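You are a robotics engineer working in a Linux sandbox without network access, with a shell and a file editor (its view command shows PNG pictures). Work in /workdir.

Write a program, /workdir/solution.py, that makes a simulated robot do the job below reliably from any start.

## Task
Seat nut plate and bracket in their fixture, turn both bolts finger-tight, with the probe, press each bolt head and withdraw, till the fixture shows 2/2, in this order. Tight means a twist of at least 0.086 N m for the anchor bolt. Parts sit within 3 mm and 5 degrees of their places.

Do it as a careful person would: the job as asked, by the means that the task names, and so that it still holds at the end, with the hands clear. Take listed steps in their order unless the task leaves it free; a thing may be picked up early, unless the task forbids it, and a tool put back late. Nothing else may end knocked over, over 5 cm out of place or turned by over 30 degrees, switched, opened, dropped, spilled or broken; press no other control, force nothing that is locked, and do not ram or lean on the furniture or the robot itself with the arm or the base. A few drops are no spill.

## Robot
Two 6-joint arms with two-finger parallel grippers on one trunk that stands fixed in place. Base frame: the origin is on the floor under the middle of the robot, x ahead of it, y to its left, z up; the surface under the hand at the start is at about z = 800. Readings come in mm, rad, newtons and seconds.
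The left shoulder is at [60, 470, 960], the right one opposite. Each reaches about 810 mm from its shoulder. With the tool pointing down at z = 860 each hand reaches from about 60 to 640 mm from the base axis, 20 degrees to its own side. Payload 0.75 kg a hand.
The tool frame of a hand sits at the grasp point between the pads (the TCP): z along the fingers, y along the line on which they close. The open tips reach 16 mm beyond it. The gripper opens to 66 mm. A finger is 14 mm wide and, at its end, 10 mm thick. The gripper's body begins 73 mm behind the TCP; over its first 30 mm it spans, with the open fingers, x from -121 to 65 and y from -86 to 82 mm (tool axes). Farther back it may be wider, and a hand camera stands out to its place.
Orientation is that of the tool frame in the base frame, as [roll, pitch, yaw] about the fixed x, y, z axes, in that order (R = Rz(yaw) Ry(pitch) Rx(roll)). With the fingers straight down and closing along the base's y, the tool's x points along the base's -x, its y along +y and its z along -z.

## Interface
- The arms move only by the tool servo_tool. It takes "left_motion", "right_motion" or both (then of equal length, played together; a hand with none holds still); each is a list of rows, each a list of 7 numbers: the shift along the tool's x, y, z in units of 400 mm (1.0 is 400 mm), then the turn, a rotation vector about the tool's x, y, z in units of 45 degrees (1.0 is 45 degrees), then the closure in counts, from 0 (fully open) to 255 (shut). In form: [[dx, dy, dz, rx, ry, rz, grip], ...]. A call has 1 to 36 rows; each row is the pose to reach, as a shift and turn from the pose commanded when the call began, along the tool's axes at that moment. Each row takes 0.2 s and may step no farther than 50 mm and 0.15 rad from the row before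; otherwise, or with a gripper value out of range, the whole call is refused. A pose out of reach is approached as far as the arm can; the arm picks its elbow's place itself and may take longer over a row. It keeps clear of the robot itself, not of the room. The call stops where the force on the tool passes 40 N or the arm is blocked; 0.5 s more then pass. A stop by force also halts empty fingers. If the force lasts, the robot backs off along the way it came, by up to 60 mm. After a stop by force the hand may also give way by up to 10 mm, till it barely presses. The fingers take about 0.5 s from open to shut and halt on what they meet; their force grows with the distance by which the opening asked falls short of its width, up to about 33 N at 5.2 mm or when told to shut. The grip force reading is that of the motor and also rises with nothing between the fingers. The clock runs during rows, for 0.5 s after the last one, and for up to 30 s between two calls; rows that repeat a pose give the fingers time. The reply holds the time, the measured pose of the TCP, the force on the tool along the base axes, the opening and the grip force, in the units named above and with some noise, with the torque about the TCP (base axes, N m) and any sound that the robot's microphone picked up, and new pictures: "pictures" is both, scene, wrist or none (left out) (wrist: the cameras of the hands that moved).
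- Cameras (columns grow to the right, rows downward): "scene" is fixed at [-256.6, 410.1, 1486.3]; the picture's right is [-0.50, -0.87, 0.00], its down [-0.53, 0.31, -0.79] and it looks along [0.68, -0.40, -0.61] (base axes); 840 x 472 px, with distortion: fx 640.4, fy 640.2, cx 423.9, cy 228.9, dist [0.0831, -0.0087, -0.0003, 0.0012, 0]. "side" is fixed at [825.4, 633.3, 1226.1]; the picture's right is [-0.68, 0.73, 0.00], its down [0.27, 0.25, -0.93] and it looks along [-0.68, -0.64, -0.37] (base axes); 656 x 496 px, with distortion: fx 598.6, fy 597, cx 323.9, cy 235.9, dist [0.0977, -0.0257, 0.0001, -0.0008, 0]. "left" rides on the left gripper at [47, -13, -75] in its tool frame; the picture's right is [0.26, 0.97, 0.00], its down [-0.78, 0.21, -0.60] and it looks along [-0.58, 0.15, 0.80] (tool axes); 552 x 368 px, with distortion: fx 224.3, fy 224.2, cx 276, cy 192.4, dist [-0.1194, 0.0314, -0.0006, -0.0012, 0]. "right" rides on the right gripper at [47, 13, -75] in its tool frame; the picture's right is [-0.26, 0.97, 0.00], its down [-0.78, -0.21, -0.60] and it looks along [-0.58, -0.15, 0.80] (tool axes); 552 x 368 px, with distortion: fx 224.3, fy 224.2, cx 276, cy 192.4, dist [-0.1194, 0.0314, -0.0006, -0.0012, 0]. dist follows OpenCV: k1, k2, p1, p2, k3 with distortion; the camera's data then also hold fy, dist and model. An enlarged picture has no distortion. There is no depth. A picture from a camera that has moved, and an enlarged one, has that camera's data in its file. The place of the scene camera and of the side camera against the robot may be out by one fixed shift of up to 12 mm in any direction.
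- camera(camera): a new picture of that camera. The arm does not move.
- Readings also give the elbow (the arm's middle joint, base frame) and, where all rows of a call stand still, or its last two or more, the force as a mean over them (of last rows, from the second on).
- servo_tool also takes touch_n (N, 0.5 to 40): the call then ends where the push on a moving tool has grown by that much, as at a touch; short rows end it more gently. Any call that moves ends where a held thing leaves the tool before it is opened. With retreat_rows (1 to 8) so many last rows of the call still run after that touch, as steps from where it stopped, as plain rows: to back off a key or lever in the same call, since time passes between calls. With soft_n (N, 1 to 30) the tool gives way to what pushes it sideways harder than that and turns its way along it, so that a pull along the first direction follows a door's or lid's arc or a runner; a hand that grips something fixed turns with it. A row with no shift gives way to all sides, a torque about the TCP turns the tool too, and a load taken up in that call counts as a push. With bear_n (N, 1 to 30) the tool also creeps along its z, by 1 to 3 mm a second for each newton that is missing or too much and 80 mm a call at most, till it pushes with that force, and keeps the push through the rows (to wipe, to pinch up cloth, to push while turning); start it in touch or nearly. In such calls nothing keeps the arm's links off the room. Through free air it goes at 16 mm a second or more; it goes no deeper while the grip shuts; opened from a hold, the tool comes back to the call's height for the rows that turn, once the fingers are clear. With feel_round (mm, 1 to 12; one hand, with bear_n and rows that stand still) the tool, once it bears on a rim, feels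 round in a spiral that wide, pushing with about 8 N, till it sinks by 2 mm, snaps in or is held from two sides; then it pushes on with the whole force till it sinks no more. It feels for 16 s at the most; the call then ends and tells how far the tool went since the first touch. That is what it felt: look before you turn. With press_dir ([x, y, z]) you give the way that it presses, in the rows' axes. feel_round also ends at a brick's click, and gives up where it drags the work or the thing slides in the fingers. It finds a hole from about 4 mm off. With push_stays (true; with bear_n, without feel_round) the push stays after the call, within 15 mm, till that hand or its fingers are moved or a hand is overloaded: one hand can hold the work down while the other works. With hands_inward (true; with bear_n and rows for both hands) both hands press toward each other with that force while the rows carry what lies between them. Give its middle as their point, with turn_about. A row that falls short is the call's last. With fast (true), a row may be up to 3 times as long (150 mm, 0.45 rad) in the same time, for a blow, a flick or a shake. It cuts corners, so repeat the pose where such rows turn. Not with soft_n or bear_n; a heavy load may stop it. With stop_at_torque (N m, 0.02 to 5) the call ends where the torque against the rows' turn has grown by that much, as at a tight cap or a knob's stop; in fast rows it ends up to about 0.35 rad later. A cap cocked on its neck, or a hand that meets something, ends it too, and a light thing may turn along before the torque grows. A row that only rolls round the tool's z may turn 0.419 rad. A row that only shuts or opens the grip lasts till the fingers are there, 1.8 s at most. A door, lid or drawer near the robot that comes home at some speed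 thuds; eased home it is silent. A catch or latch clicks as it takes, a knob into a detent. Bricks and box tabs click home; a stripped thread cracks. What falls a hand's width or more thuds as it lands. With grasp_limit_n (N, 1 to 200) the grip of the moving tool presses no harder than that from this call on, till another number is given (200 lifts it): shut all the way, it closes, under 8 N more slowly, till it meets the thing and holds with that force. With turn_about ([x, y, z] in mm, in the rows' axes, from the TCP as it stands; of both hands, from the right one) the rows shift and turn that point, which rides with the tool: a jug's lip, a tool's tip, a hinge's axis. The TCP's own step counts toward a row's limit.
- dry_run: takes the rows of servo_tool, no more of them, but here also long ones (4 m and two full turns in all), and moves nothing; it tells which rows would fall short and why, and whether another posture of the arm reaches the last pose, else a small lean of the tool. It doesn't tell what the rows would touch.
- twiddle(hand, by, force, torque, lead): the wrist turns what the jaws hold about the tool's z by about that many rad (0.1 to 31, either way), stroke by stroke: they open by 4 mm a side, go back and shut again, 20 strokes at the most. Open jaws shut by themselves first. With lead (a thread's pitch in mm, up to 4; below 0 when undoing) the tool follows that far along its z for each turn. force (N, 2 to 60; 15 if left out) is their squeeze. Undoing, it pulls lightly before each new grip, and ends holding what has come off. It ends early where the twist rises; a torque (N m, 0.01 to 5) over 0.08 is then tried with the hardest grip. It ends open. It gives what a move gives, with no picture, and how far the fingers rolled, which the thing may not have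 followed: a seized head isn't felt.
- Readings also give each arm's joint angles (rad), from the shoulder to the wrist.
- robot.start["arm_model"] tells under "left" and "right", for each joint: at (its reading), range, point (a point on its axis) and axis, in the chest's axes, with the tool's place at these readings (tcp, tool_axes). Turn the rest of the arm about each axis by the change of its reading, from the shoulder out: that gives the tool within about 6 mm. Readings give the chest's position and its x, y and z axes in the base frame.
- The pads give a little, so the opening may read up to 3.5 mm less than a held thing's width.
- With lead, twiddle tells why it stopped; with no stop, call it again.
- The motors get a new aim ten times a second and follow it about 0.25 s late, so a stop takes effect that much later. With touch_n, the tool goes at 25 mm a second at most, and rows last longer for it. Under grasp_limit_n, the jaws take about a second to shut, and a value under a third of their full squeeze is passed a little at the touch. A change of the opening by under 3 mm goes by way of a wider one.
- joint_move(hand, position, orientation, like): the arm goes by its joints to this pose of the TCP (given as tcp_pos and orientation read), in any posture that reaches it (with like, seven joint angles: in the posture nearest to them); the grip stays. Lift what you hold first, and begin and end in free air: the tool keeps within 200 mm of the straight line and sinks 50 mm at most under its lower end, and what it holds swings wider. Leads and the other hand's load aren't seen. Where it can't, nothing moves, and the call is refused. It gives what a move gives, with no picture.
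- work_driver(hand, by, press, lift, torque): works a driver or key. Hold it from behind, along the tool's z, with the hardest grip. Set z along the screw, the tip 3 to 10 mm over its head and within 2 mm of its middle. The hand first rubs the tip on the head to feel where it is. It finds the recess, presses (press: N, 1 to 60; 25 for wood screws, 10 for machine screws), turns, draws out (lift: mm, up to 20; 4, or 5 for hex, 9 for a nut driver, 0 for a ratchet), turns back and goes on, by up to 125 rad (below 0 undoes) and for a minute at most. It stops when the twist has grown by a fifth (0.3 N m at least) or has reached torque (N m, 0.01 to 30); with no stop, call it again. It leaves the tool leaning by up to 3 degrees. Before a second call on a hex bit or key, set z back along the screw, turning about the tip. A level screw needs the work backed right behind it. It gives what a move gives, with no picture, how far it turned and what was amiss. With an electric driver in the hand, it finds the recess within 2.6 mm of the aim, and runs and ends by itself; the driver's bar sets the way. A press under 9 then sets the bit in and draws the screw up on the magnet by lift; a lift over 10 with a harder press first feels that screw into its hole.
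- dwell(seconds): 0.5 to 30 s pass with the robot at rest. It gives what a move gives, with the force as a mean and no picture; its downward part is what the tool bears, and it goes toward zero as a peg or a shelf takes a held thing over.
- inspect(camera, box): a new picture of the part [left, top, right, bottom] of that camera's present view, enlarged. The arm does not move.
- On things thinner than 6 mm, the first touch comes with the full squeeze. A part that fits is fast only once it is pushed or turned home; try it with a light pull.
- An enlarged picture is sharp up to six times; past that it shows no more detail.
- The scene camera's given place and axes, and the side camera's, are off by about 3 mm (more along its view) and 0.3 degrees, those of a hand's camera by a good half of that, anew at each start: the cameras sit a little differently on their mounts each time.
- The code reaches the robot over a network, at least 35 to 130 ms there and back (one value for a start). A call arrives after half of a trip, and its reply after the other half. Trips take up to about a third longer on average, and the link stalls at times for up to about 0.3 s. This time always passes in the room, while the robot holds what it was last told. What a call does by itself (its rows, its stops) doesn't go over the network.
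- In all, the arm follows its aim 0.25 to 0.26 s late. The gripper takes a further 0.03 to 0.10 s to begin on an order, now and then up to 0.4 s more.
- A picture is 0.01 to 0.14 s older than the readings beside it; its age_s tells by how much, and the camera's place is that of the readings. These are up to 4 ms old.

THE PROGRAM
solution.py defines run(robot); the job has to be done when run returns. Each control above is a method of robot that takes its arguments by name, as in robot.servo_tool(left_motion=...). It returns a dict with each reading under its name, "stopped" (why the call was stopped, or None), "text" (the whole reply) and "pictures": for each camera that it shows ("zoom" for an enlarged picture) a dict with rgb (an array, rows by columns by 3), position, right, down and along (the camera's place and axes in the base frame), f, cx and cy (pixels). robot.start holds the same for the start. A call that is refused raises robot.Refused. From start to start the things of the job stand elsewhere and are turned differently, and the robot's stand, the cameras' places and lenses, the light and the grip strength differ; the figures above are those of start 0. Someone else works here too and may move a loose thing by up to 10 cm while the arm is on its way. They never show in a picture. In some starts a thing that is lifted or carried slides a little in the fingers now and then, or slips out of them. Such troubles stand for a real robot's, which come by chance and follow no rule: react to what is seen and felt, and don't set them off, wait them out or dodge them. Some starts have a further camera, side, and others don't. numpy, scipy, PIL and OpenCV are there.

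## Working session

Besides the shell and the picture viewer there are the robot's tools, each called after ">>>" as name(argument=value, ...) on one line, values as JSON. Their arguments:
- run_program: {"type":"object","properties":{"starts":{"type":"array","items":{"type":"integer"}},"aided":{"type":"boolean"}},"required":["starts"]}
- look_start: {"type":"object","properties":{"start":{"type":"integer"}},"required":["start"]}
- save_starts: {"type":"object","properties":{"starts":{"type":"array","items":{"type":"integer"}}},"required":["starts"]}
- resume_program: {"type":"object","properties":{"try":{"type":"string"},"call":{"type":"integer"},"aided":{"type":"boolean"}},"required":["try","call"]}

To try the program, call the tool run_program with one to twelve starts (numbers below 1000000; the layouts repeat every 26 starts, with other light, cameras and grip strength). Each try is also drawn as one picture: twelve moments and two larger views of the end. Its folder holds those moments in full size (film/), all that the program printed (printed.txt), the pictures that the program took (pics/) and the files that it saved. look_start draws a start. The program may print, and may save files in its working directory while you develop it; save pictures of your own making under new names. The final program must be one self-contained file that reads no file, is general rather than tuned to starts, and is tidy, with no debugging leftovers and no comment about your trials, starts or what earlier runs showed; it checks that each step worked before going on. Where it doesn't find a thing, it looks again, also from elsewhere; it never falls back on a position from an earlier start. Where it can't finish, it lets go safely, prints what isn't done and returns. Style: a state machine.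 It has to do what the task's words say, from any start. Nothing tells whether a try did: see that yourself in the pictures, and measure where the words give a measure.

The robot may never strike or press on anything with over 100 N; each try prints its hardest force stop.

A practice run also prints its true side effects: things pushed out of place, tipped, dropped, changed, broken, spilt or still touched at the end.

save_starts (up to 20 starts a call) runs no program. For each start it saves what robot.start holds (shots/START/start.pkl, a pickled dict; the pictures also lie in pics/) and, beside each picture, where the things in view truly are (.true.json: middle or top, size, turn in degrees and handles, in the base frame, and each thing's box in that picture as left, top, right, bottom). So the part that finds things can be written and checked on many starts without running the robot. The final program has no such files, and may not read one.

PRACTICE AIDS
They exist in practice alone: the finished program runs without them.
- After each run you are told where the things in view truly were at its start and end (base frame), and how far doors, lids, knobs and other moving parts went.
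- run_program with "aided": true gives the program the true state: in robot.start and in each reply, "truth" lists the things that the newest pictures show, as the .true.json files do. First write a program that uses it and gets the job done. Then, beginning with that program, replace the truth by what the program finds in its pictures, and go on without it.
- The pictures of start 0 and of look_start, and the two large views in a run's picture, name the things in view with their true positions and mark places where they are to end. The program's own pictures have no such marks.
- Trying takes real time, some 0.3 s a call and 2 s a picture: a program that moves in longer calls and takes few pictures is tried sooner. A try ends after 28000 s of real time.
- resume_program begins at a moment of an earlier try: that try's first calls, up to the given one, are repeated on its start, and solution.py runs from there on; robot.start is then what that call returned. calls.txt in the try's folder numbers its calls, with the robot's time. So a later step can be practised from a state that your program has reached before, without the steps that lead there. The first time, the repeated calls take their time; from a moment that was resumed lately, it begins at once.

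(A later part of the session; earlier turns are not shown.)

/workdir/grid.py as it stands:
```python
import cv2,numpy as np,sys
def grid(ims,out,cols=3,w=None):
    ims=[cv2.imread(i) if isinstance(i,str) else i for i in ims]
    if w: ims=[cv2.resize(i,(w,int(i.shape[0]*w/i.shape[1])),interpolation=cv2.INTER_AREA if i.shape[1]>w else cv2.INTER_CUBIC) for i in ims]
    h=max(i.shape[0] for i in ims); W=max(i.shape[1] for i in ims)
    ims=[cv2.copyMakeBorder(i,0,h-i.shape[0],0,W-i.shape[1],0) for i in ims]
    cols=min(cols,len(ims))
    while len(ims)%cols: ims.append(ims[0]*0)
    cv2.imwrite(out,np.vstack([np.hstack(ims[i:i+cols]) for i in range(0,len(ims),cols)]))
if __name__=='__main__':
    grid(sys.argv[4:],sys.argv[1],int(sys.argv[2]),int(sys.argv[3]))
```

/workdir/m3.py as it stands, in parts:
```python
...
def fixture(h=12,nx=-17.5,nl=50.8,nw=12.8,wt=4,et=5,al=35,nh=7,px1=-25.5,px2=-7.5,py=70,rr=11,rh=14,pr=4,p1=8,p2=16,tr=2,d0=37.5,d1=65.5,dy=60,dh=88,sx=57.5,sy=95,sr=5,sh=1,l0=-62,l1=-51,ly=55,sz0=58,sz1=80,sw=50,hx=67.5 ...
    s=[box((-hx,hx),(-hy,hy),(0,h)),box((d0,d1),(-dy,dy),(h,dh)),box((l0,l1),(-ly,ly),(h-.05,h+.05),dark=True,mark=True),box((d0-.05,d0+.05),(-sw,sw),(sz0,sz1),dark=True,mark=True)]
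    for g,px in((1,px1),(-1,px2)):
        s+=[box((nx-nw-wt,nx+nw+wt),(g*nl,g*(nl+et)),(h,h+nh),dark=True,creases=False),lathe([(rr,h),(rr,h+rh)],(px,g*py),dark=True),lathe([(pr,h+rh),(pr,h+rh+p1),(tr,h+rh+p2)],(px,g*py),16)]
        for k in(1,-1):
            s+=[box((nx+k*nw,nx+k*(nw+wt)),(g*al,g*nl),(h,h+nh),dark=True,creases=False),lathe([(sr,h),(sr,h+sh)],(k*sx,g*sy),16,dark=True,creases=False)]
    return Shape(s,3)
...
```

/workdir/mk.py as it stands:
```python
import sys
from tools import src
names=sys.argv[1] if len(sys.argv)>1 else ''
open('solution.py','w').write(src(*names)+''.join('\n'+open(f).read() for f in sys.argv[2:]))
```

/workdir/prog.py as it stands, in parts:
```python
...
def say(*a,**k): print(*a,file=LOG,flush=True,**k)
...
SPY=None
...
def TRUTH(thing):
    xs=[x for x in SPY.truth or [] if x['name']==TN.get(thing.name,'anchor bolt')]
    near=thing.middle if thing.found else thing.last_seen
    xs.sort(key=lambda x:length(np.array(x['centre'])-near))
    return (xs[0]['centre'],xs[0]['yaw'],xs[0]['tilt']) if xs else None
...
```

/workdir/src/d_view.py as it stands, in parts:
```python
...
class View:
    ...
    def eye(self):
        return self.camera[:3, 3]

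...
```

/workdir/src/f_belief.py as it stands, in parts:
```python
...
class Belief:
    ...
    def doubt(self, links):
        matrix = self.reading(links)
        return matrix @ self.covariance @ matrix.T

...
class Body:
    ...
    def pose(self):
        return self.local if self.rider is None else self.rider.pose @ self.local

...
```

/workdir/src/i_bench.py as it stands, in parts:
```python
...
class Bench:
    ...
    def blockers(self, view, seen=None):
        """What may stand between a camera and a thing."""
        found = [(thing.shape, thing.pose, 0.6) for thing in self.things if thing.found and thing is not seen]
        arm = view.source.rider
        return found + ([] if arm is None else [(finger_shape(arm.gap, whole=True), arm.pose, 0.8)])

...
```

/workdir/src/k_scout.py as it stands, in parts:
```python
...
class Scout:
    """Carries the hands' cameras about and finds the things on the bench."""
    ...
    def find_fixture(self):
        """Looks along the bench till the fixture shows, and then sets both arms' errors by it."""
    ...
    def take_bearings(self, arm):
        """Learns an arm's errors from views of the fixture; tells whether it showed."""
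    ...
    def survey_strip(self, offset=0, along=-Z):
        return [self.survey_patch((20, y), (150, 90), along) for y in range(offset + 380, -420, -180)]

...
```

```bash
cd /workdir; cut -c1-260 runs/032_start0/log.txt; echo; cut -c1-260 runs/032_start17/log.txt
```

```text
   CALIB right 0.9891724208224407
   fixture candidate [353.14 144.19 800.  ] 0.6981267892485362 0.5600320671052655
    6 fit fix sup 0.81 seen 1.00 [ 3.81  1.17  2.46  0.82 -0.2   0.2 ] sd [35.16 32.18 18.66  2.68  3.01  4.96]
    8 fit fix sup 0.78 seen 1.00 [ 2.93 -0.59  0.36 -0.18  0.08 -0.26] sd [2.73 3.49 4.26 0.91 0.44 0.51]
    10 fit fix sup 0.74 seen 0.95 [-3.25 -0.67 -3.63 -0.33  0.49  0.12] sd [2.63 2.78 2.6  0.52 0.42 0.4 ]
FIXTURE [357.71 138.49 799.99] ([358.0, 140.0, 844.0], -90.0, 0) 10 28.33515214920044
   CALIB left 0.9545155591724676
    14 fit fix sup 0.79 seen 0.97 [  4.1  -16.57  -0.59  -2.42  -1.48   1.45] sd [22.84 21.31  9.55  2.73  2.7   3.33]
    16 fit fix sup 0.70 seen 0.91 [-0.15 -0.71  1.26 -0.32 -0.28 -0.14] sd [1.79 1.94 1.67 0.41 0.45 0.35]
    18 fit fix sup 0.69 seen 0.93 [-0.52  0.14  0.41 -0.1   0.21 -0.03] sd [1.69 1.69 1.56 0.37 0.39 0.29]
bearings True
FIXTURE [351.33 142.17 799.98] ([358.0, 140.0, 844.0], -90.0, 0) 18 54.093565702438354
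   SCAN probe [(array([447., 124., 891.]), 0.83, np.float64(1.0)), (array([456., 136., 898.]), 0.82, np.float64(1.0)), (array([456., 136., 899.]), 0.81, np.float64(1.0)), (array([450., 149., 890.]), 0.77, np.float64(0.96)), (array([460., 142., 895.]), 0.72, np
    37 fit fix sup 0.72 seen 0.44 [-0.36  0.8  -1.73  0.31  0.33  0.12] sd [3.59 3.47 1.94 0.46 0.51 0.44]
    38 EXAM probe 1 here [0.72, 0.71, 0.71, 0.71] both -0.21 
    40 fit fix sup 0.77 seen 0.29 [-1.01 -1.01  1.18 -0.22  0.07 -0.02] sd [2.13 1.69 1.3  0.32 0.33 0.33]
    41 EXAM probe 2 here [0.74, 0.74, 0.74, 0.74] both 0.72 [451.3 148.  891.4] tilt 0.4
    41 fit probe sup 0.74 seen 0.78 [ 0.76  0.03  0.12 -0.03 -0.05 -0.  ] sd [2.84 2.67 0.99 0.4  0.39 2.04]
LOCATED probe [451.5 148.  890. ] tilt 0.0 TRUE ([456.0, 145.0, 890.0], -64.0, 0) 11 calls 94s
   SCAN holder [(array([411., -50., 829.]), 0.81, np.float64(1.0)), (array([411., -50., 828.]), 0.81, np.float64(1.0)), (array([411., -50., 829.]), 0.79, np.float64(1.0)), (array([411., -50., 828.]), 0.78, np.float64(1.0)), (array([467., 335., 825.]), 0.36, np
    44 EXAM holder 1 here [0.84, 0.84, 0.84, 0.84] both -0.21 
    46 EXAM holder 2 here [0.87, 0.87, 0.87, 0.87] both 0.85 [410.5 -47.9 828.7] tilt 0.3
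    46 fit holder sup 0.87 seen 1.00 [ 0.57  0.09 -0.34  0.33 -0.14  0.12] sd [3.09 3.21 2.15 0.56 0.52 2.06]
LOCATED holder [410.6 -48.2 829.1] tilt 0.2 TRUE None 5 calls 55s
   SCAN block [(array([299., -50., 810.]), 0.93, np.float64(1.0)), (array([299., -50., 810.]), 0.93, np.float64(1.0)), (array([360., 322., 811.]), 0.51, np.float64(1.0)), (array([388., 164., 813.]), 0.58, np.float64(0.41)), (array([389., 164., 813.]), 0.58, np
    48 EXAM block 1 here [0.92, 0.92, 0.92, 0.92] both -0.21 
    50 EXAM block 2 here [0.9, 0.9, 0.9, 0.28] both 0.90 [299.8 -49.4 811.5] tilt 0.1
    50 fit block sup 0.90 seen 1.00 [ 0.29  0.06  0.46  0.05 -0.18 -0.02] sd [2.48 2.34 1.25 0.48 0.48 2.06]
LOCATED block [299.9 -49.4 810.9] tilt 0.1 TRUE ([305.0, -50.0, 811.0], -90.0, 0) 4 calls 31s
   SCAN bracket [(array([461., 303., 815.]), 0.76, np.float64(0.78)), (array([461., 303., 815.]), 0.75, np.float64(0.78)), (array([424., 574., 817.]), 0.38, np.float64(1.0)), (array([466., 354., 814.]), 0.38, np.float64(1.0)), (array([464., 355., 818.]), 0.35,
    53 EXAM bracket 1 here [0.68, 0.68, 0.68, 0.68] both -0.21 
    55 EXAM bracket 2 here [0.63, 0.63, 0.63, 0.63] both 0.67 [460.4 300.5 819. ] tilt 1.2
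    55 fit bracket sup 0.68 seen 0.97 [-0.34  0.08  0.73  0.28  0.08 -0.34] sd [2.89 2.75 1.9  0.49 0.47 2.05]
LOCATED bracket [460.2 300.4 819. ] tilt 0.1 TRUE ([468.0, 298.0, 819.0], -97.0, 0) 5 calls 105s
   SCAN nut plate [(array([349., 320., 797.]), 0.87, np.float64(1.0)), (array([349., 320., 797.]), 0.87, np.float64(1.0)), (array([219., 149., 811.]), 0.75, np.float64(0.61)), (array([ 222., -235.,  812.]), 0.71, np.float64(1.0)), (array([ 220., -151.,  810.])
    57 EXAM nut plate 1 here [0.81, 0.8, 0.8, 0.79] both -0.21 
    59 EXAM nut plate 2 here [0.86, 0.86, 0.86, 0.86] both 0.86 [349.6 319.9 803.8] tilt 1.2
    59 fit plate sup 0.84 seen 1.00 [ 0.12  0.05 -2.84  0.08  0.34  0.2 ] sd [3.02 2.36 1.88 0.52 0.55 2.06]
LOCATED nut plate [350.  319.4 806.8] tilt 0.1 TRUE ([358.0, 317.0, 807.0], -150.0, 0) 4 calls 52s
   SCAN first bolt [(array([347.,  70., 812.]), 0.99, np.float64(0.15)), (array([347.,  70., 812.]), 0.97, np.float64(0.15)), (array([ 321., -118.,  810.]), 0.78, np.float64(1.0)), (array([ 321., -118.,  811.]), 0.78, np.float64(1.0)), (array([ 321., -118.,  8
SETBACK no hand can get a view of the place
   SCAN second bolt [(array([ 321., -118.,  810.]), 0.78, np.float64(1.0)), (array([ 321., -118.,  811.]), 0.78, np.float64(1.0)), (array([ 321., -118.,  810.]), 0.77, np.float64(1.0)), (array([ 321., -118.,  809.]), 0.77, np.float64(1.0)), (array([253.,  26.,
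    62 EXAM second bolt 1 here [0.75, 0.74, 0.74, 0.74] both -0.21 
    64 EXAM second bolt 2 here [0.67, 0.65, 0.63, 0.62] both 0.70 [ 322.4 -120.4  812.4] tilt 3.4
    64 fit bolt sup 0.63 seen 1.00 [ 0.24 -0.12 -0.06 -0.44  0.22  1.33] sd [2.3  2.52 1.37 0.53 0.46 2.07]
LOCATED second bolt [ 322.7 -120.1  812.8] tilt 0.2 TRUE ([328.0, -121.0, 813.0], -2.0, 0) 5 calls 85s
END 64 551.8669993877411

   CALIB right 0.8807560453800842
   fixture candidate [451.32 -44.85 800.  ] 0.7483340597629546 0.9616087797028992
    6 fit fix sup 0.78 seen 0.96 [-1.55 -1.4   0.82  2.71  1.34 -0.44] sd [32.18 32.47 13.49  2.82  2.7   5.06]
    8 fit fix sup 0.74 seen 0.94 [ 1.75 -0.07  1.13  0.11 -0.02  0.05] sd [1.68 1.27 1.29 0.45 0.48 0.34]
    10 fit fix sup 0.75 seen 0.90 [-0.84  1.02  0.46  0.   -0.08 -0.11] sd [1.59 1.56 1.48 0.42 0.5  0.31]
FIXTURE [460.01 -67.74 800.  ] ([458.0, -60.0, 844.0], -90.0, 0) 10 29.179913759231567
   CALIB left 0.9724397105097349
    14 fit fix sup 0.72 seen 0.95 [-7.26 -1.43  6.18 -3.66  3.23  6.18] sd [23.45 22.22 19.36  2.85  2.96  3.25]
    16 fit fix sup 0.73 seen 0.95 [ 0.23  0.42  0.79 -0.13 -0.15 -0.09] sd [2.5  2.61 3.71 0.59 0.56 0.45]
    18 fit fix sup 0.69 seen 1.00 [-1.84 -0.6  -0.28 -0.11  0.04 -0.17] sd [1.97 2.03 1.51 0.41 0.36 0.34]
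bearings True
FIXTURE [453.77 -60.46 799.99] ([458.0, -60.0, 844.0], -90.0, 0) 18 53.126771450042725
   SCAN probe [(array([ 509., -151.,  868.]), 0.85, np.float64(1.0)), (array([ 511., -150.,  873.]), 0.85, np.float64(1.0)), (array([ 511., -150.,  873.]), 0.84, np.float64(1.0)), (array([ 533., -152.,  879.]), 0.73, np.float64(1.0)), (array([ 513., -155.,  87
    36 fit fix sup 0.72 seen 0.44 [ 0.14 -0.53 -1.2  -0.09 -0.55  0.01] sd [2.84 2.57 2.16 0.39 0.43 0.38]
    37 EXAM probe 1 here [0.65, 0.65, 0.65, 0.65] both -0.21 
    39 fit fix sup 0.76 seen 0.39 [ 2.24  0.72  0.6   0.13 -0.24 -0.17] sd [2.02 1.55 1.45 0.31 0.31 0.32]
    40 EXAM probe 2 here [0.63, 0.63, 0.62, 0.62] both 0.65 [ 513.5 -156.2  874.5] tilt 45.1
    40 fit probe sup 0.62 seen 1.00 [ 0.25 -0.22  0.44  0.25  0.22  0.05] sd [2.82 2.73 1.39 0.7  0.69 0.78]
LOCATED probe [ 513.7 -156.5  875. ] tilt 44.9 TRUE ([517.0, -156.0, 876.0], 92.0, 44) 10 calls 81s
   SCAN holder [(array([ 510., -251.,  830.]), 0.83, np.float64(0.96)), (array([ 510., -251.,  830.]), 0.83, np.float64(0.96)), (array([ 510., -251.,  831.]), 0.74, np.float64(0.96)), (array([ 510., -251.,  831.]), 0.73, np.float64(0.96)), (array([535., 235., 
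    42 EXAM holder 1 here [0.87, 0.87, 0.87, 0.87] both -0.21 
    44 EXAM holder 2 here [0.84, 0.84, 0.84, 0.84] both 0.85 [ 508.9 -251.2  829.1] tilt 0.3
    44 fit holder sup 0.84 seen 0.96 [ 0.94 -0.41 -0.22  0.15  0.02 -0.08] sd [2.72 2.41 1.49 0.48 0.44 2.04]
LOCATED holder [ 509.2 -251.4  829.1] tilt 0.1 TRUE None 4 calls 50s
   SCAN block [(array([ 401., -251.,  813.]), 0.93, np.float64(1.0)), (array([ 401., -251.,  813.]), 0.93, np.float64(1.0)), (array([399.,   7., 815.]), 0.57, np.float64(0.99)), (array([404., 232., 806.]), 0.56, np.float64(1.0)), (array([404., 232., 806.]), 0.
    46 EXAM block 1 here [0.93, 0.93, 0.93, 0.93] both -0.21 
    48 EXAM block 2 here [0.86, 0.86, 0.86, 0.86] both 0.89 [ 398.9 -251.3  812. ] tilt 0.1
    48 fit block sup 0.86 seen 1.00 [ 0.81 -0.01  0.85  0.01 -0.3  -0.09] sd [2.41 2.48 1.32 0.51 0.44 2.05]
LOCATED block [ 399.  -251.6  811. ] tilt 0.1 TRUE ([405.0, -250.0, 811.0], -90.0, 0) 4 calls 29s
   SCAN bracket [(array([535., 215., 818.]), 0.67, np.float64(0.91)), (array([535., 215., 818.]), 0.67, np.float64(0.91)), (array([535., 215., 818.]), 0.67, np.float64(0.91)), (array([535., 215., 819.]), 0.67, np.float64(0.92)), (array([412., -37., 823.]), 0.7
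    51 EXAM bracket 1 here [0.73, 0.73, 0.73, 0.73] both -0.21 
    53 EXAM bracket 2 here [0.68, 0.68, 0.68, 0.68] both 0.69 [533.2 215.  817.5] tilt 0.5
    53 fit bracket sup 0.68 seen 1.00 [-0.43 -0.89 -0.55  0.21  0.01  0.11] sd [3.43 3.45 2.25 0.57 0.58 2.07]
LOCATED bracket [533.1 214.5 818.9] tilt 0.1 TRUE ([537.0, 215.0, 819.0], -80.0, 0) 5 calls 100s
   SCAN nut plate [(array([410., 240., 800.]), 0.92, np.float64(1.0)), (array([410., 240., 800.]), 0.92, np.float64(1.0)), (array([411., 239., 804.]), 0.91, np.float64(1.0)), (array([411., 239., 803.]), 0.89, np.float64(1.0)), (array([390., -51., 814.]), 0.81,
    55 EXAM nut plate 1 here [0.92, 0.92, 0.91, 0.91] both -0.21 
    57 EXAM nut plate 2 here [0.86, 0.86, 0.86, 0.86] both 0.87 [408.4 238.4 806.1] tilt 1.0
    57 fit plate sup 0.84 seen 1.00 [-0.    0.26 -1.03 -0.24  0.14  0.29] sd [3.28 2.54 2.16 0.5  0.58 2.06]
LOCATED nut plate [408.7 238.6 806.9] tilt 0.2 TRUE ([412.0, 238.0, 807.0], 52.0, 0) 4 calls 56s
   SCAN first bolt [(array([418.,  53., 810.]), 0.86, np.float64(1.0)), (array([ 442., -198.,  808.]), 0.79, np.float64(1.0)), (array([ 442., -198.,  809.]), 0.79, np.float64(1.0)), (array([417.,  53., 812.]), 0.79, np.float64(1.0)), (array([418.,  52., 810.])
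    59 EXAM first bolt 1 here [0.74, 0.74, 0.74, 0.74] both -0.21 
    61 EXAM first bolt 2 here [0.69, 0.69, 0.68, 0.66] both 0.71 [417.3  53.  813.7] tilt 3.1
    61 fit bolt sup 0.64 seen 1.00 [-0.02 -0.43  0.86  0.31  0.13 -0.1 ] sd [2.44 2.4  1.59 0.51 0.49 2.06]
LOCATED first bolt [417.5  52.5 812.8] tilt 0.2 TRUE ([422.0, 52.0, 813.0], 50.0, 0) 4 calls 85s
   SCAN second bolt [(array([ 442., -198.,  808.]), 0.79, np.float64(1.0)), (array([ 442., -198.,  809.]), 0.79, np.float64(1.0)), (array([513.,  42., 811.]), 0.46, np.float64(0.9)), (array([615., 396., 809.]), 0.4, np.float64(1.0)), (array([512.,  45., 811.])
    64 EXAM second bolt 1 here [0.78, 0.77, 0.74, 0.73] both -0.21 
    66 EXAM second bolt 2 here [0.68, 0.67, 0.67, 0.67] both 0.73 [ 438.8 -198.   812.9] tilt 2.1
    66 fit bolt sup 0.65 seen 1.00 [ 0.2  -0.15  0.26 -0.39 -0.28  1.7 ] sd [2.55 2.46 1.52 0.52 0.51 2.06]
LOCATED second bolt [ 438.7 -197.8  812.8] tilt 0.2 TRUE ([446.0, -197.0, 813.0], 21.0, 0) 5 calls 86s
END 66 581.7803676128387
```

```bash
cd /workdir; python grid.py /tmp/g.jpg 3 600 runs/032_start0/ov*.jpg runs/032_start17/ov2.jpg; ls runs/032_start0/pics | head -20; cat runs/032_start0/calls.txt | sed -n 15,34p | cut -c1-200
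```

```text
000_left.json
000_left.png
000_right.json
000_right.png
000_scene.json
000_scene.png
000_side.json
000_side.png
003_zoom.json
003_zoom.png
004_zoom.json
004_zoom.png
007_zoom.json
007_zoom.png
009_zoom.json
009_zoom.png
012_zoom.json
012_zoom.png
016_zoom.json
016_zoom.png
15 26.9 s servo_tool
16 27.0 s inspect
17 31.4 s servo_tool
18 31.5 s inspect
19 37.2 s servo_tool
20 37.3 s inspect
21 39.6 s servo_tool
22 39.6 s inspect
23 42.3 s servo_tool
24 42.3 s inspect
25 48.3 s servo_tool
26 49.9 s servo_tool
27 50.0 s inspect
28 55.6 s servo_tool
29 59.7 s servo_tool
30 59.8 s inspect
31 60.0 s inspect
32 60.1 s inspect
33 60.2 s inspect
34 60.3 s inspect
```

View /tmp/g.jpg

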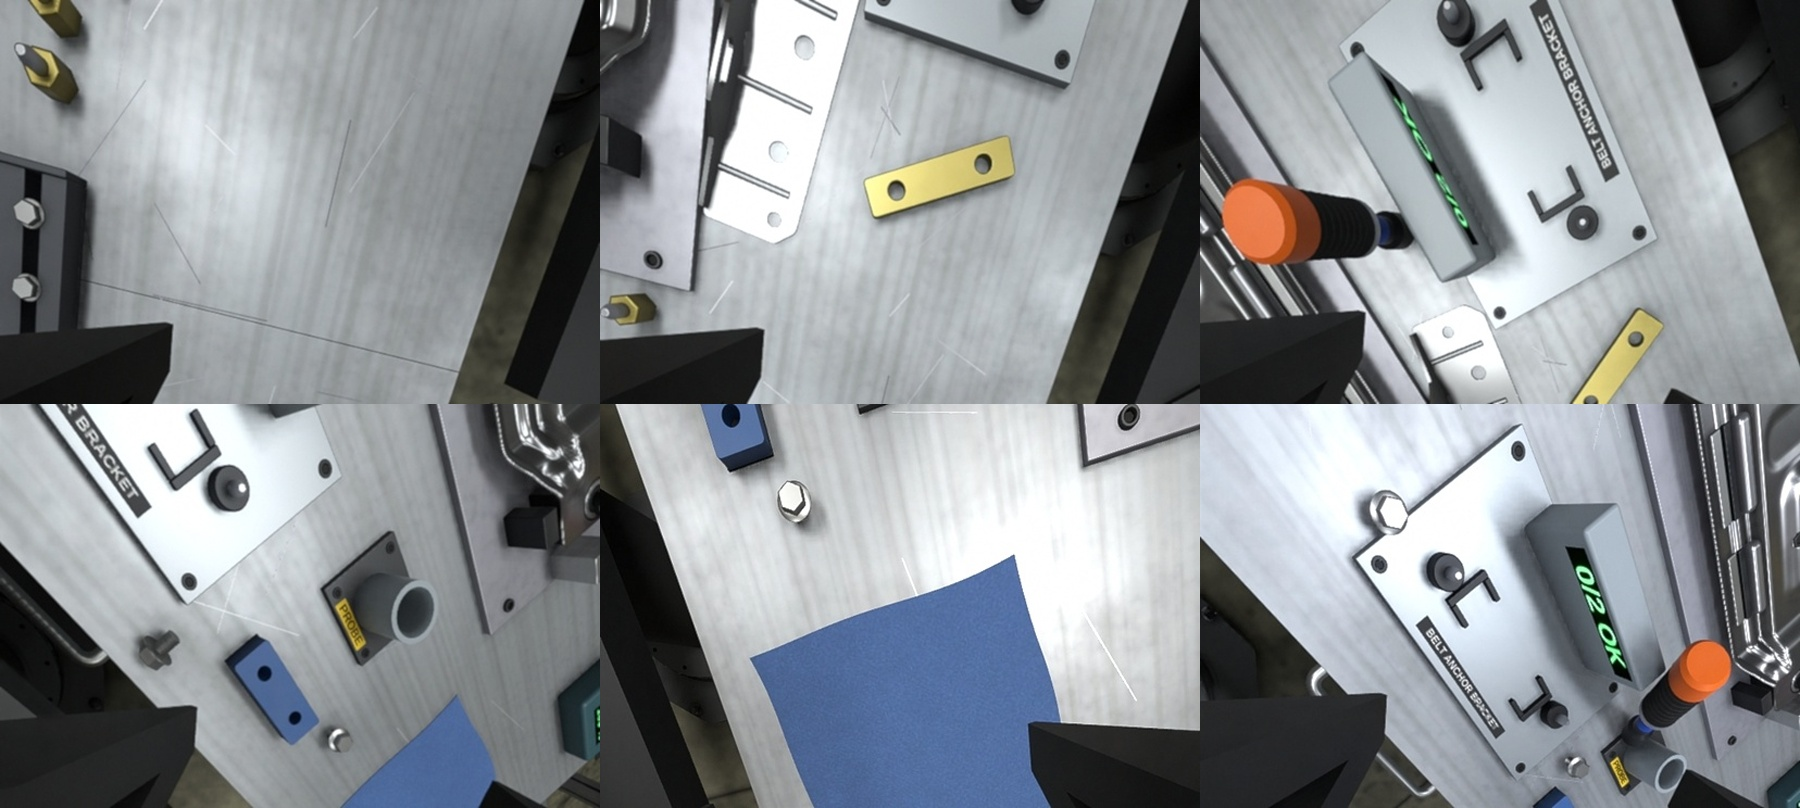

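```bash
cd /workdir; cat > test9.py <<'E'
def test(robot):
    H=Scout(robot); b=H.bench; t=time.time()
    H.find_fixture()
    for a in H.arms:
        if H.belief.doubt([(a,np.eye(6))])[5,5]>.03**2: say('bearings',H.take_bearings(a))
    say('FIXTURE',b.fixture.pose[:3,3],TRUTH(b.fixture),SPY.n,time.time()-t)
    ov=H.survey_strip()
    pickle.dump(dict(fixture=b.fixture.pose,truth=robot.start['truth'],views=[dict(rgb=v.rgb,f=v.f,cx=v.centre[0],cy=v.centre[1],camera=v.camera,tool=v.blockers[-1][1],tiles=tiles) for v,tiles in ov]),open('ov.pkl','wb'))
    say('END',SPY.n,time.time()-t)
E
python mk.py abcdefghijk prog.py test9.py; (for i in 1 2 3 4 5 6; do sleep 15; top -bn1 | head -12 | tail -6; done > /tmp/top.txt 2>&1 &)
```

```text
(no output)
```

>>> run_program(starts=[0,13,24,25,8], aided=true)

```text
start 0: the program ran to its end; ended at 63 s after 30 calls; force stops 0; side effects: none; picture: runs/033_start0/film.png
truly, at the start (base frame, mm): nut plate middle [358.0, 317.0, 807.0], turned -150.0 degrees; anchor bracket middle [468.0, 298.0, 819.0], turned -97.0 degrees; anchor bolt middle [328.0, -121.0, 813.0], turned -2.0 degrees; anchor bolt middle [259.0, 26.0, 811.0], turned 131.0 degrees; probe middle [456.0, 145.0, 890.0], turned -64.0 degrees; bracket fixture middle [358.0, 140.0, 844.0], turned -90.0 degrees; bolt block middle [305.0, -50.0, 811.0], turned -90.0 degrees; right nest clamp middle [605.0, -101.0, 882.0], turned to 0.0 degrees (shut 0.0, open 100.0); shop rag middle [373.0, -292.0, 801.0]; right bench drawer middle [390.0, 100.0, 677.0], slid to 0.0 (shut 0.0, open 330.0); left nest clamp middle [605.0, 381.0, 882.0], turned to 0.0 degrees (shut 0.0, open 100.0); seat pan middle [630.0, 140.0, 843.0], turned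 -90.0 degrees
truly, at the end (base frame, mm): nut plate middle [358.0, 317.0, 807.0], turned -150.0 degrees; anchor bracket middle [468.0, 298.0, 819.0], turned -97.0 degrees; anchor bolt middle [328.0, -121.0, 813.0], turned -2.0 degrees; anchor bolt middle [259.0, 26.0, 811.0], turned 131.0 degrees; probe middle [456.0, 145.0, 890.0], turned -64.0 degrees; bracket fixture middle [358.0, 140.0, 844.0], turned -90.0 degrees; shop rag middle [373.0, -292.0, 801.0]; alignment pin middle [545.0, 450.0, 827.0], turned -70.0 degrees; alignment pin middle [545.0, 485.0, 827.0], turned -90.0 degrees; right nest clamp middle [605.0, -101.0, 882.0], turned to 0.0 degrees (shut 0.0, open 100.0); bolt block middle [305.0, -50.0, 811.0], turned -90.0 degrees; left nest clamp middle [605.0, 381.0, 882.0], turned to 0.0 degrees (shut 0.0, open 100.0); flange bolt middle [580.0, 565.0, 826.0], turned 25.0 degrees; bolt tray middle [580.0, 610.0, 818.0], turned -90.0 degrees; battery charger plug middle [740.0, -380.0, 940.0], turned -90.0 degrees; battery charger middle [660.0, -340.0, 823.0], turned -90.0 degrees
truly, parts that move: right nest clamp turns from 0 (shut) to 100 (open) degrees: 0 at the start, 0 to 0 on the way, 0 at the end; right bench drawer slides from 0 (shut) to 330 (open) mm: 0 at the start, 0 to 0 on the way, 0 at the end; left nest clamp turns from 0 (shut) to 100 (open) degrees: 0 at the start, 0 to 0 on the way, 0 at the end; nutrunner trigger slides from 0 (shut) to 6 (open) mm: -0 at the start, -0 to -0 on the way, -0 at the end

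start 13: the program ran to its end; ended at 57 s after 29 calls; force stops 0; side effects: none; picture: runs/033_start13/film.png
truly, at the start (base frame, mm): nut plate middle [415.0, 304.0, 807.0], turned 72.0 degrees; anchor bracket middle [518.0, 231.0, 819.0], turned -94.0 degrees; anchor bolt middle [531.0, -104.0, 813.0], turned -48.0 degrees; anchor bolt middle [440.0, 140.0, 813.0], turned 109.0 degrees; probe middle [488.0, -281.0, 890.0], turned 40.0 degrees; bracket fixture middle [457.0, -10.0, 844.0], turned -90.0 degrees; bolt block middle [405.0, -200.0, 811.0], turned -90.0 degrees; left nest clamp middle [705.0, 230.0, 882.0], turned to 0.0 degrees (shut 0.0, open 100.0); alignment pin middle [645.0, 300.0, 827.0], turned -70.0 degrees; shop rag middle [473.0, -442.0, 801.0]; alignment pin middle [645.0, 335.0, 827.0], turned -90.0 degrees; right bench drawer middle [490.0, -50.0, 677.0], slid to 0.0 (shut 0.0, open 330.0)
truly, at the end (base frame, mm): nut plate middle [415.0, 304.0, 807.0], turned 72.0 degrees; anchor bracket middle [518.0, 231.0, 819.0], turned -94.0 degrees; anchor bolt middle [531.0, -104.0, 813.0], turned -48.0 degrees; anchor bolt middle [440.0, 140.0, 813.0], turned 109.0 degrees; probe middle [488.0, -281.0, 890.0], turned 40.0 degrees; bracket fixture middle [457.0, -10.0, 844.0], turned -90.0 degrees; shop rag middle [473.0, -442.0, 801.0]; bolt block middle [405.0, -200.0, 811.0], turned -90.0 degrees; right nest clamp middle [705.0, -251.0, 882.0], turned to 0.0 degrees (shut 0.0, open 100.0); flange bolt middle [645.0, 460.0, 826.0], turned -67.0 degrees; flange bolt middle [645.0, 505.0, 826.0], turned -90.0 degrees; flange bolt middle [645.0, 415.0, 826.0], turned -44.0 degrees
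truly, parts that move: left nest clamp turns from 0 (shut) to 100 (open) degrees: 0 at the start, 0 to 0 on the way, 0 at the end; right bench drawer slides from 0 (shut) to 330 (open) mm: 0 at the start, 0 to 0 on the way, 0 at the end; right nest clamp turns from 0 (shut) to 100 (open) degrees: 0 at the start, 0 to 0 on the way, 0 at the end

start 24: the program ran to its end; ended at 55 s after 29 calls; force stops 0; side effects: none; picture: runs/033_start24/film.png
truly, at the start (base frame, mm): nut plate middle [390.0, 210.0, 807.0], turned -28.0 degrees; anchor bracket middle [518.0, 365.0, 819.0], turned -131.0 degrees; anchor bolt middle [461.0, -87.0, 813.0], turned 143.0 degrees; anchor bolt middle [391.0, -240.0, 818.0], turned -102.0 degrees; probe middle [562.0, 177.0, 890.0], turned -16.0 degrees; bracket fixture middle [458.0, 40.0, 844.0], turned -90.0 degrees; bolt block middle [415.0, -198.0, 811.0], turned -108.0 degrees; right bench drawer middle [490.0, 0.0, 677.0], slid to 0.0 (shut 0.0, open 330.0); shop rag middle [473.0, -392.0, 801.0]
truly, at the end (base frame, mm): nut plate middle [390.0, 210.0, 807.0], turned -28.0 degrees; anchor bracket middle [518.0, 365.0, 819.0], turned -131.0 degrees; anchor bolt middle [461.0, -87.0, 813.0], turned 143.0 degrees; anchor bolt middle [391.0, -240.0, 818.0], turned -102.0 degrees; probe middle [562.0, 177.0, 890.0], turned -16.0 degrees; bracket fixture middle [458.0, 40.0, 844.0], turned -90.0 degrees; shop rag middle [473.0, -392.0, 801.0]; bolt block middle [415.0, -198.0, 811.0], turned -108.0 degrees; right nest clamp middle [705.0, -201.0, 882.0], turned to 0.0 degrees (shut 0.0, open 100.0); flange bolt middle [645.0, 465.0, 826.0], turned -44.0 degrees; flange bolt middle [645.0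, 510.0, 826.0], turned -67.0 degrees
truly, parts that move: right bench drawer slides from 0 (shut) to 330 (open) mm: 0 at the start, 0 to 0 on the way, 0 at the end; right nest clamp turns from 0 (shut) to 100 (open) degrees: 0 at the start, 0 to 0 on the way, 0 at the end; left nest clamp turns from 0 (shut) to 100 (open) degrees: 0 at the start, 0 to 0 on the way, 0 at the end

start 25: the program ran to its end; ended at 61 s after 30 calls; force stops 0; side effects: none; picture: runs/033_start25/film.png
truly, at the start (base frame, mm): nut plate middle [378.0, 289.0, 807.0], turned 177.0 degrees; anchor bracket middle [310.0, 493.0, 819.0], turned -75.0 degrees; anchor bolt middle [482.0, 184.0, 813.0], turned 62.0 degrees; anchor bolt middle [387.0, -144.0, 813.0], turned 130.0 degrees; probe middle [461.0, 133.0, 878.0], turned -81.0 degrees; bracket fixture middle [358.0, 140.0, 844.0], turned -90.0 degrees; bolt block middle [305.0, -50.0, 811.0], turned -90.0 degrees; left nest clamp middle [605.0, 381.0, 882.0], turned to 0.0 degrees (shut 0.0, open 100.0); alignment pin middle [545.0, 450.0, 827.0], turned -70.0 degrees; alignment pin middle [545.0, 485.0, 827.0], turned -90.0 degrees; flange bolt middle [545.0, 565.0, 826.0], turned -44.0 degrees; right nest clamp middle [605.0, -101.0, 882.0], turned to 0.0 degrees (shut 0.0, open 100.0); flange bolt middle [580.0, 565.0, 826.0], turned 25.0 degrees; flange bolt middle [545.0, 610.0, 826.0], turned -67.0 degrees; right bench drawer middle [390.0, 100.0, 677.0], slid to 0.0 (shut 0.0, open 330.0); shop rag middle [373.0, -292.0, 801.0]
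truly, at the end (base frame, mm): nut plate middle [378.0, 289.0, 807.0], turned 177.0 degrees; anchor bracket middle [310.0, 493.0, 819.0], turned -75.0 degrees; anchor bolt middle [482.0, 184.0, 813.0], turned 62.0 degrees; anchor bolt middle [387.0, -144.0, 813.0], turned 130.0 degrees; probe middle [461.0, 133.0, 878.0], turned -81.0 degrees; bracket fixture middle [358.0, 140.0, 844.0], turned -90.0 degrees; shop rag middle [373.0, -292.0, 801.0]; right nest clamp middle [605.0, -101.0, 882.0], turned to 0.0 degrees (shut 0.0, open 100.0); bolt block middle [305.0, -50.0, 811.0], turned -90.0 degrees; alignment pin middle [545.0, 485.0, 827.0], turned -90.0 degrees; alignment pin middle [545.0, 450.0, 827.0], turned -70.0 degrees; flange bolt middle [545.0, 565.0, 826.0], turned -44.0 degrees; left nest clamp middle [605.0, 381.0, 882.0], turned to 0.0 degrees (shut 0.0, open 100.0); flange bolt middle [545.0, 610.0, 826.0], turned -67.0 degrees; flange bolt middle [580.0, 565.0, 826.0], turned 25.0 degrees; flange bolt middle [545.0, 655.0, 826.0], turned -90.0 degrees
truly, parts that move: left nest clamp turns from 0 (shut) to 100 (open) degrees: 0 at the start, 0 to 0 on the way, 0 at the end; right nest clamp turns from 0 (shut) to 100 (open) degrees: 0 at the start, 0 to 0 on the way, 0 at the end; right bench drawer slides from 0 (shut) to 330 (open) mm: 0 at the start, 0 to 0 on the way, 0 at the end

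start 8: the program ran to its end; ended at 65 s after 31 calls; force stops 0; side effects: none; picture: runs/033_start8/film.png
truly, at the start (base frame, mm): nut plate middle [464.0, 53.0, 807.0], turned -68.0 degrees; anchor bracket middle [439.0, 385.0, 819.0], turned -122.0 degrees; anchor bolt middle [347.0, -28.0, 813.0], turned 18.0 degrees; anchor bolt middle [311.0, -172.0, 813.0], turned 66.0 degrees; probe middle [365.0, -121.0, 890.0], turned 139.0 degrees; bracket fixture middle [358.0, 140.0, 844.0], turned -90.0 degrees; bolt block middle [305.0, -50.0, 811.0], turned -90.0 degrees; shop rag middle [373.0, -292.0, 801.0]; right nest clamp middle [605.0, -101.0, 882.0], turned to 0.0 degrees (shut 0.0, open 100.0); seat pan middle [630.0, 140.0, 843.0], turned -90.0 degrees; right bench drawer middle [390.0, 100.0, 677.0], slid to 0.0 (shut 0.0, open 330.0); left nest clamp middle [605.0, 381.0, 882.0], turned to 0.0 degrees (shut 0.0, open 100.0); alignment pin middle [545.0, 450.0, 827.0], turned -70.0 degrees
truly, at the end (base frame, mm): nut plate middle [464.0, 53.0, 807.0], turned -68.0 degrees; anchor bracket middle [439.0, 385.0, 819.0], turned -122.0 degrees; anchor bolt middle [347.0, -28.0, 813.0], turned 18.0 degrees; anchor bolt middle [311.0, -172.0, 813.0], turned 66.0 degrees; probe middle [365.0, -121.0, 890.0], turned 139.0 degrees; bracket fixture middle [358.0, 140.0, 844.0], turned -90.0 degrees; shop rag middle [373.0, -292.0, 801.0]; right nest clamp middle [605.0, -101.0, 882.0], turned to 0.0 degrees (shut 0.0, open 100.0); alignment pin middle [545.0, 450.0, 827.0], turned -70.0 degrees; alignment pin middle [545.0, 485.0, 827.0], turned -90.0 degrees; bolt block middle [305.0, -50.0, 811.0], turned -90.0 degrees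; left nest clamp middle [605.0, 381.0, 882.0], turned to 0.0 degrees (shut 0.0, open 100.0); battery charger plug middle [740.0, -380.0, 940.0], turned -90.0 degrees; battery charger middle [660.0, -340.0, 823.0], turned -90.0 degrees; battery pack middle [700.0, -230.0, 826.0], turned -90.0 degrees; bolt tray middle [580.0, 610.0, 818.0], turned -90.0 degrees
truly, parts that move: right nest clamp turns from 0 (shut) to 100 (open) degrees: 0 at the start, 0 to 0 on the way, 0 at the end; right bench drawer slides from 0 (shut) to 330 (open) mm: 0 at the start, 0 to 0 on the way, 0 at the end; left nest clamp turns from 0 (shut) to 100 (open) degrees: 0 at the start, 0 to 0 on the way, 0 at the end
```

```bash
cd /workdir; head -20 /tmp/top.txt | cut -c1-100; grep -h -E "FIXTURE|END|Trace|bearings|candidate" runs/033_*/log.txt
```

```text
  PID USER      PR  NI    VIRT    RES    SHR S  %CPU  %MEM     TIME+ COMMAND
 5816 agent     20   0    8484   5492   3236 R   4.9   0.1   0:00.01 top
    1 root      10 -10   62828  11776   9180 S   0.0   0.3   0:39.90 process_a+
    2 root      20   0       0      0      0 S   0.0   0.0   0:00.01 kthreadd
    3 root      20   0       0      0      0 S   0.0   0.0   0:00.00 pool_work+
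    4 root       0 -20       0      0      0 I   0.0   0.0   0:00.00 kworker/R+
  PID USER      PR  NI    VIRT    RES    SHR S  %CPU  %MEM     TIME+ COMMAND
    1 root      10 -10   62828  11776   9180 S   0.0   0.3   0:39.91 process_a+
    2 root      20   0       0      0      0 S   0.0   0.0   0:00.01 kthreadd
    3 root      20   0       0      0      0 S   0.0   0.0   0:00.00 pool_work+
    4 root       0 -20       0      0      0 I   0.0   0.0   0:00.00 kworker/R+
    5 root       0 -20       0      0      0 I   0.0   0.0   0:00.00 kworker/R+
  PID USER      PR  NI    VIRT    RES    SHR S  %CPU  %MEM     TIME+ COMMAND
    1 root      10 -10   62828  11776   9180 S   0.0   0.3   0:39.91 process_a+
    2 root      20   0       0      0      0 S   0.0   0.0   0:00.01 kthreadd
    3 root      20   0       0      0      0 S   0.0   0.0   0:00.00 pool_work+
    4 root       0 -20       0      0      0 I   0.0   0.0   0:00.00 kworker/R+
    5 root       0 -20       0      0      0 I   0.0   0.0   0:00.00 kworker/R+
  PID USER      PR  NI    VIRT    RES    SHR S  %CPU  %MEM     TIME+ COMMAND
 5828 agent     20   0    8484   5536   3280 R   4.9   0.1   0:00.01 top
   fixture candidate [353.14 144.19 800.  ] 0.6994948602369687 0.5614156524313367
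bearings True
FIXTURE [351.23 142.19 799.98] ([358.0, 140.0, 844.0], -90.0, 0) 18 54.74698734283447
END 30 92.16957926750183
   fixture candidate [466.82 -17.57 800.  ] 0.7909450687908159 0.9202097973717207
bearings True
FIXTURE [456.16  -7.38 800.01] ([457.0, -10.0, 844.0], -90.0, 0) 18 51.71069097518921
END 29 79.62645864486694
   fixture candidate [477.79  33.15 800.  ] 0.7119692877273924 0.9651020463898359
bearings True
FIXTURE [460.77  37.45 800.  ] ([458.0, 40.0, 844.0], -90.0, 0) 18 52.86327910423279
END 29 80.82584381103516
   fixture candidate [353.15 155.25 800.  ] 0.6121126475978761 0.5604118136137477
bearings True
FIXTURE [360.87 136.22 799.98] ([358.0, 140.0, 844.0], -90.0, 0) 18 54.64577579498291
END 30 91.30124306678772
   fixture candidate [353.13 122.08 800.  ] 0.6887452271590551 0.8478705465341042
bearings True
FIXTURE [353.85 142.71 800.  ] ([358.0, 140.0, 844.0], -90.0, 0) 18 52.04854154586792
END 31 91.65304660797119
```

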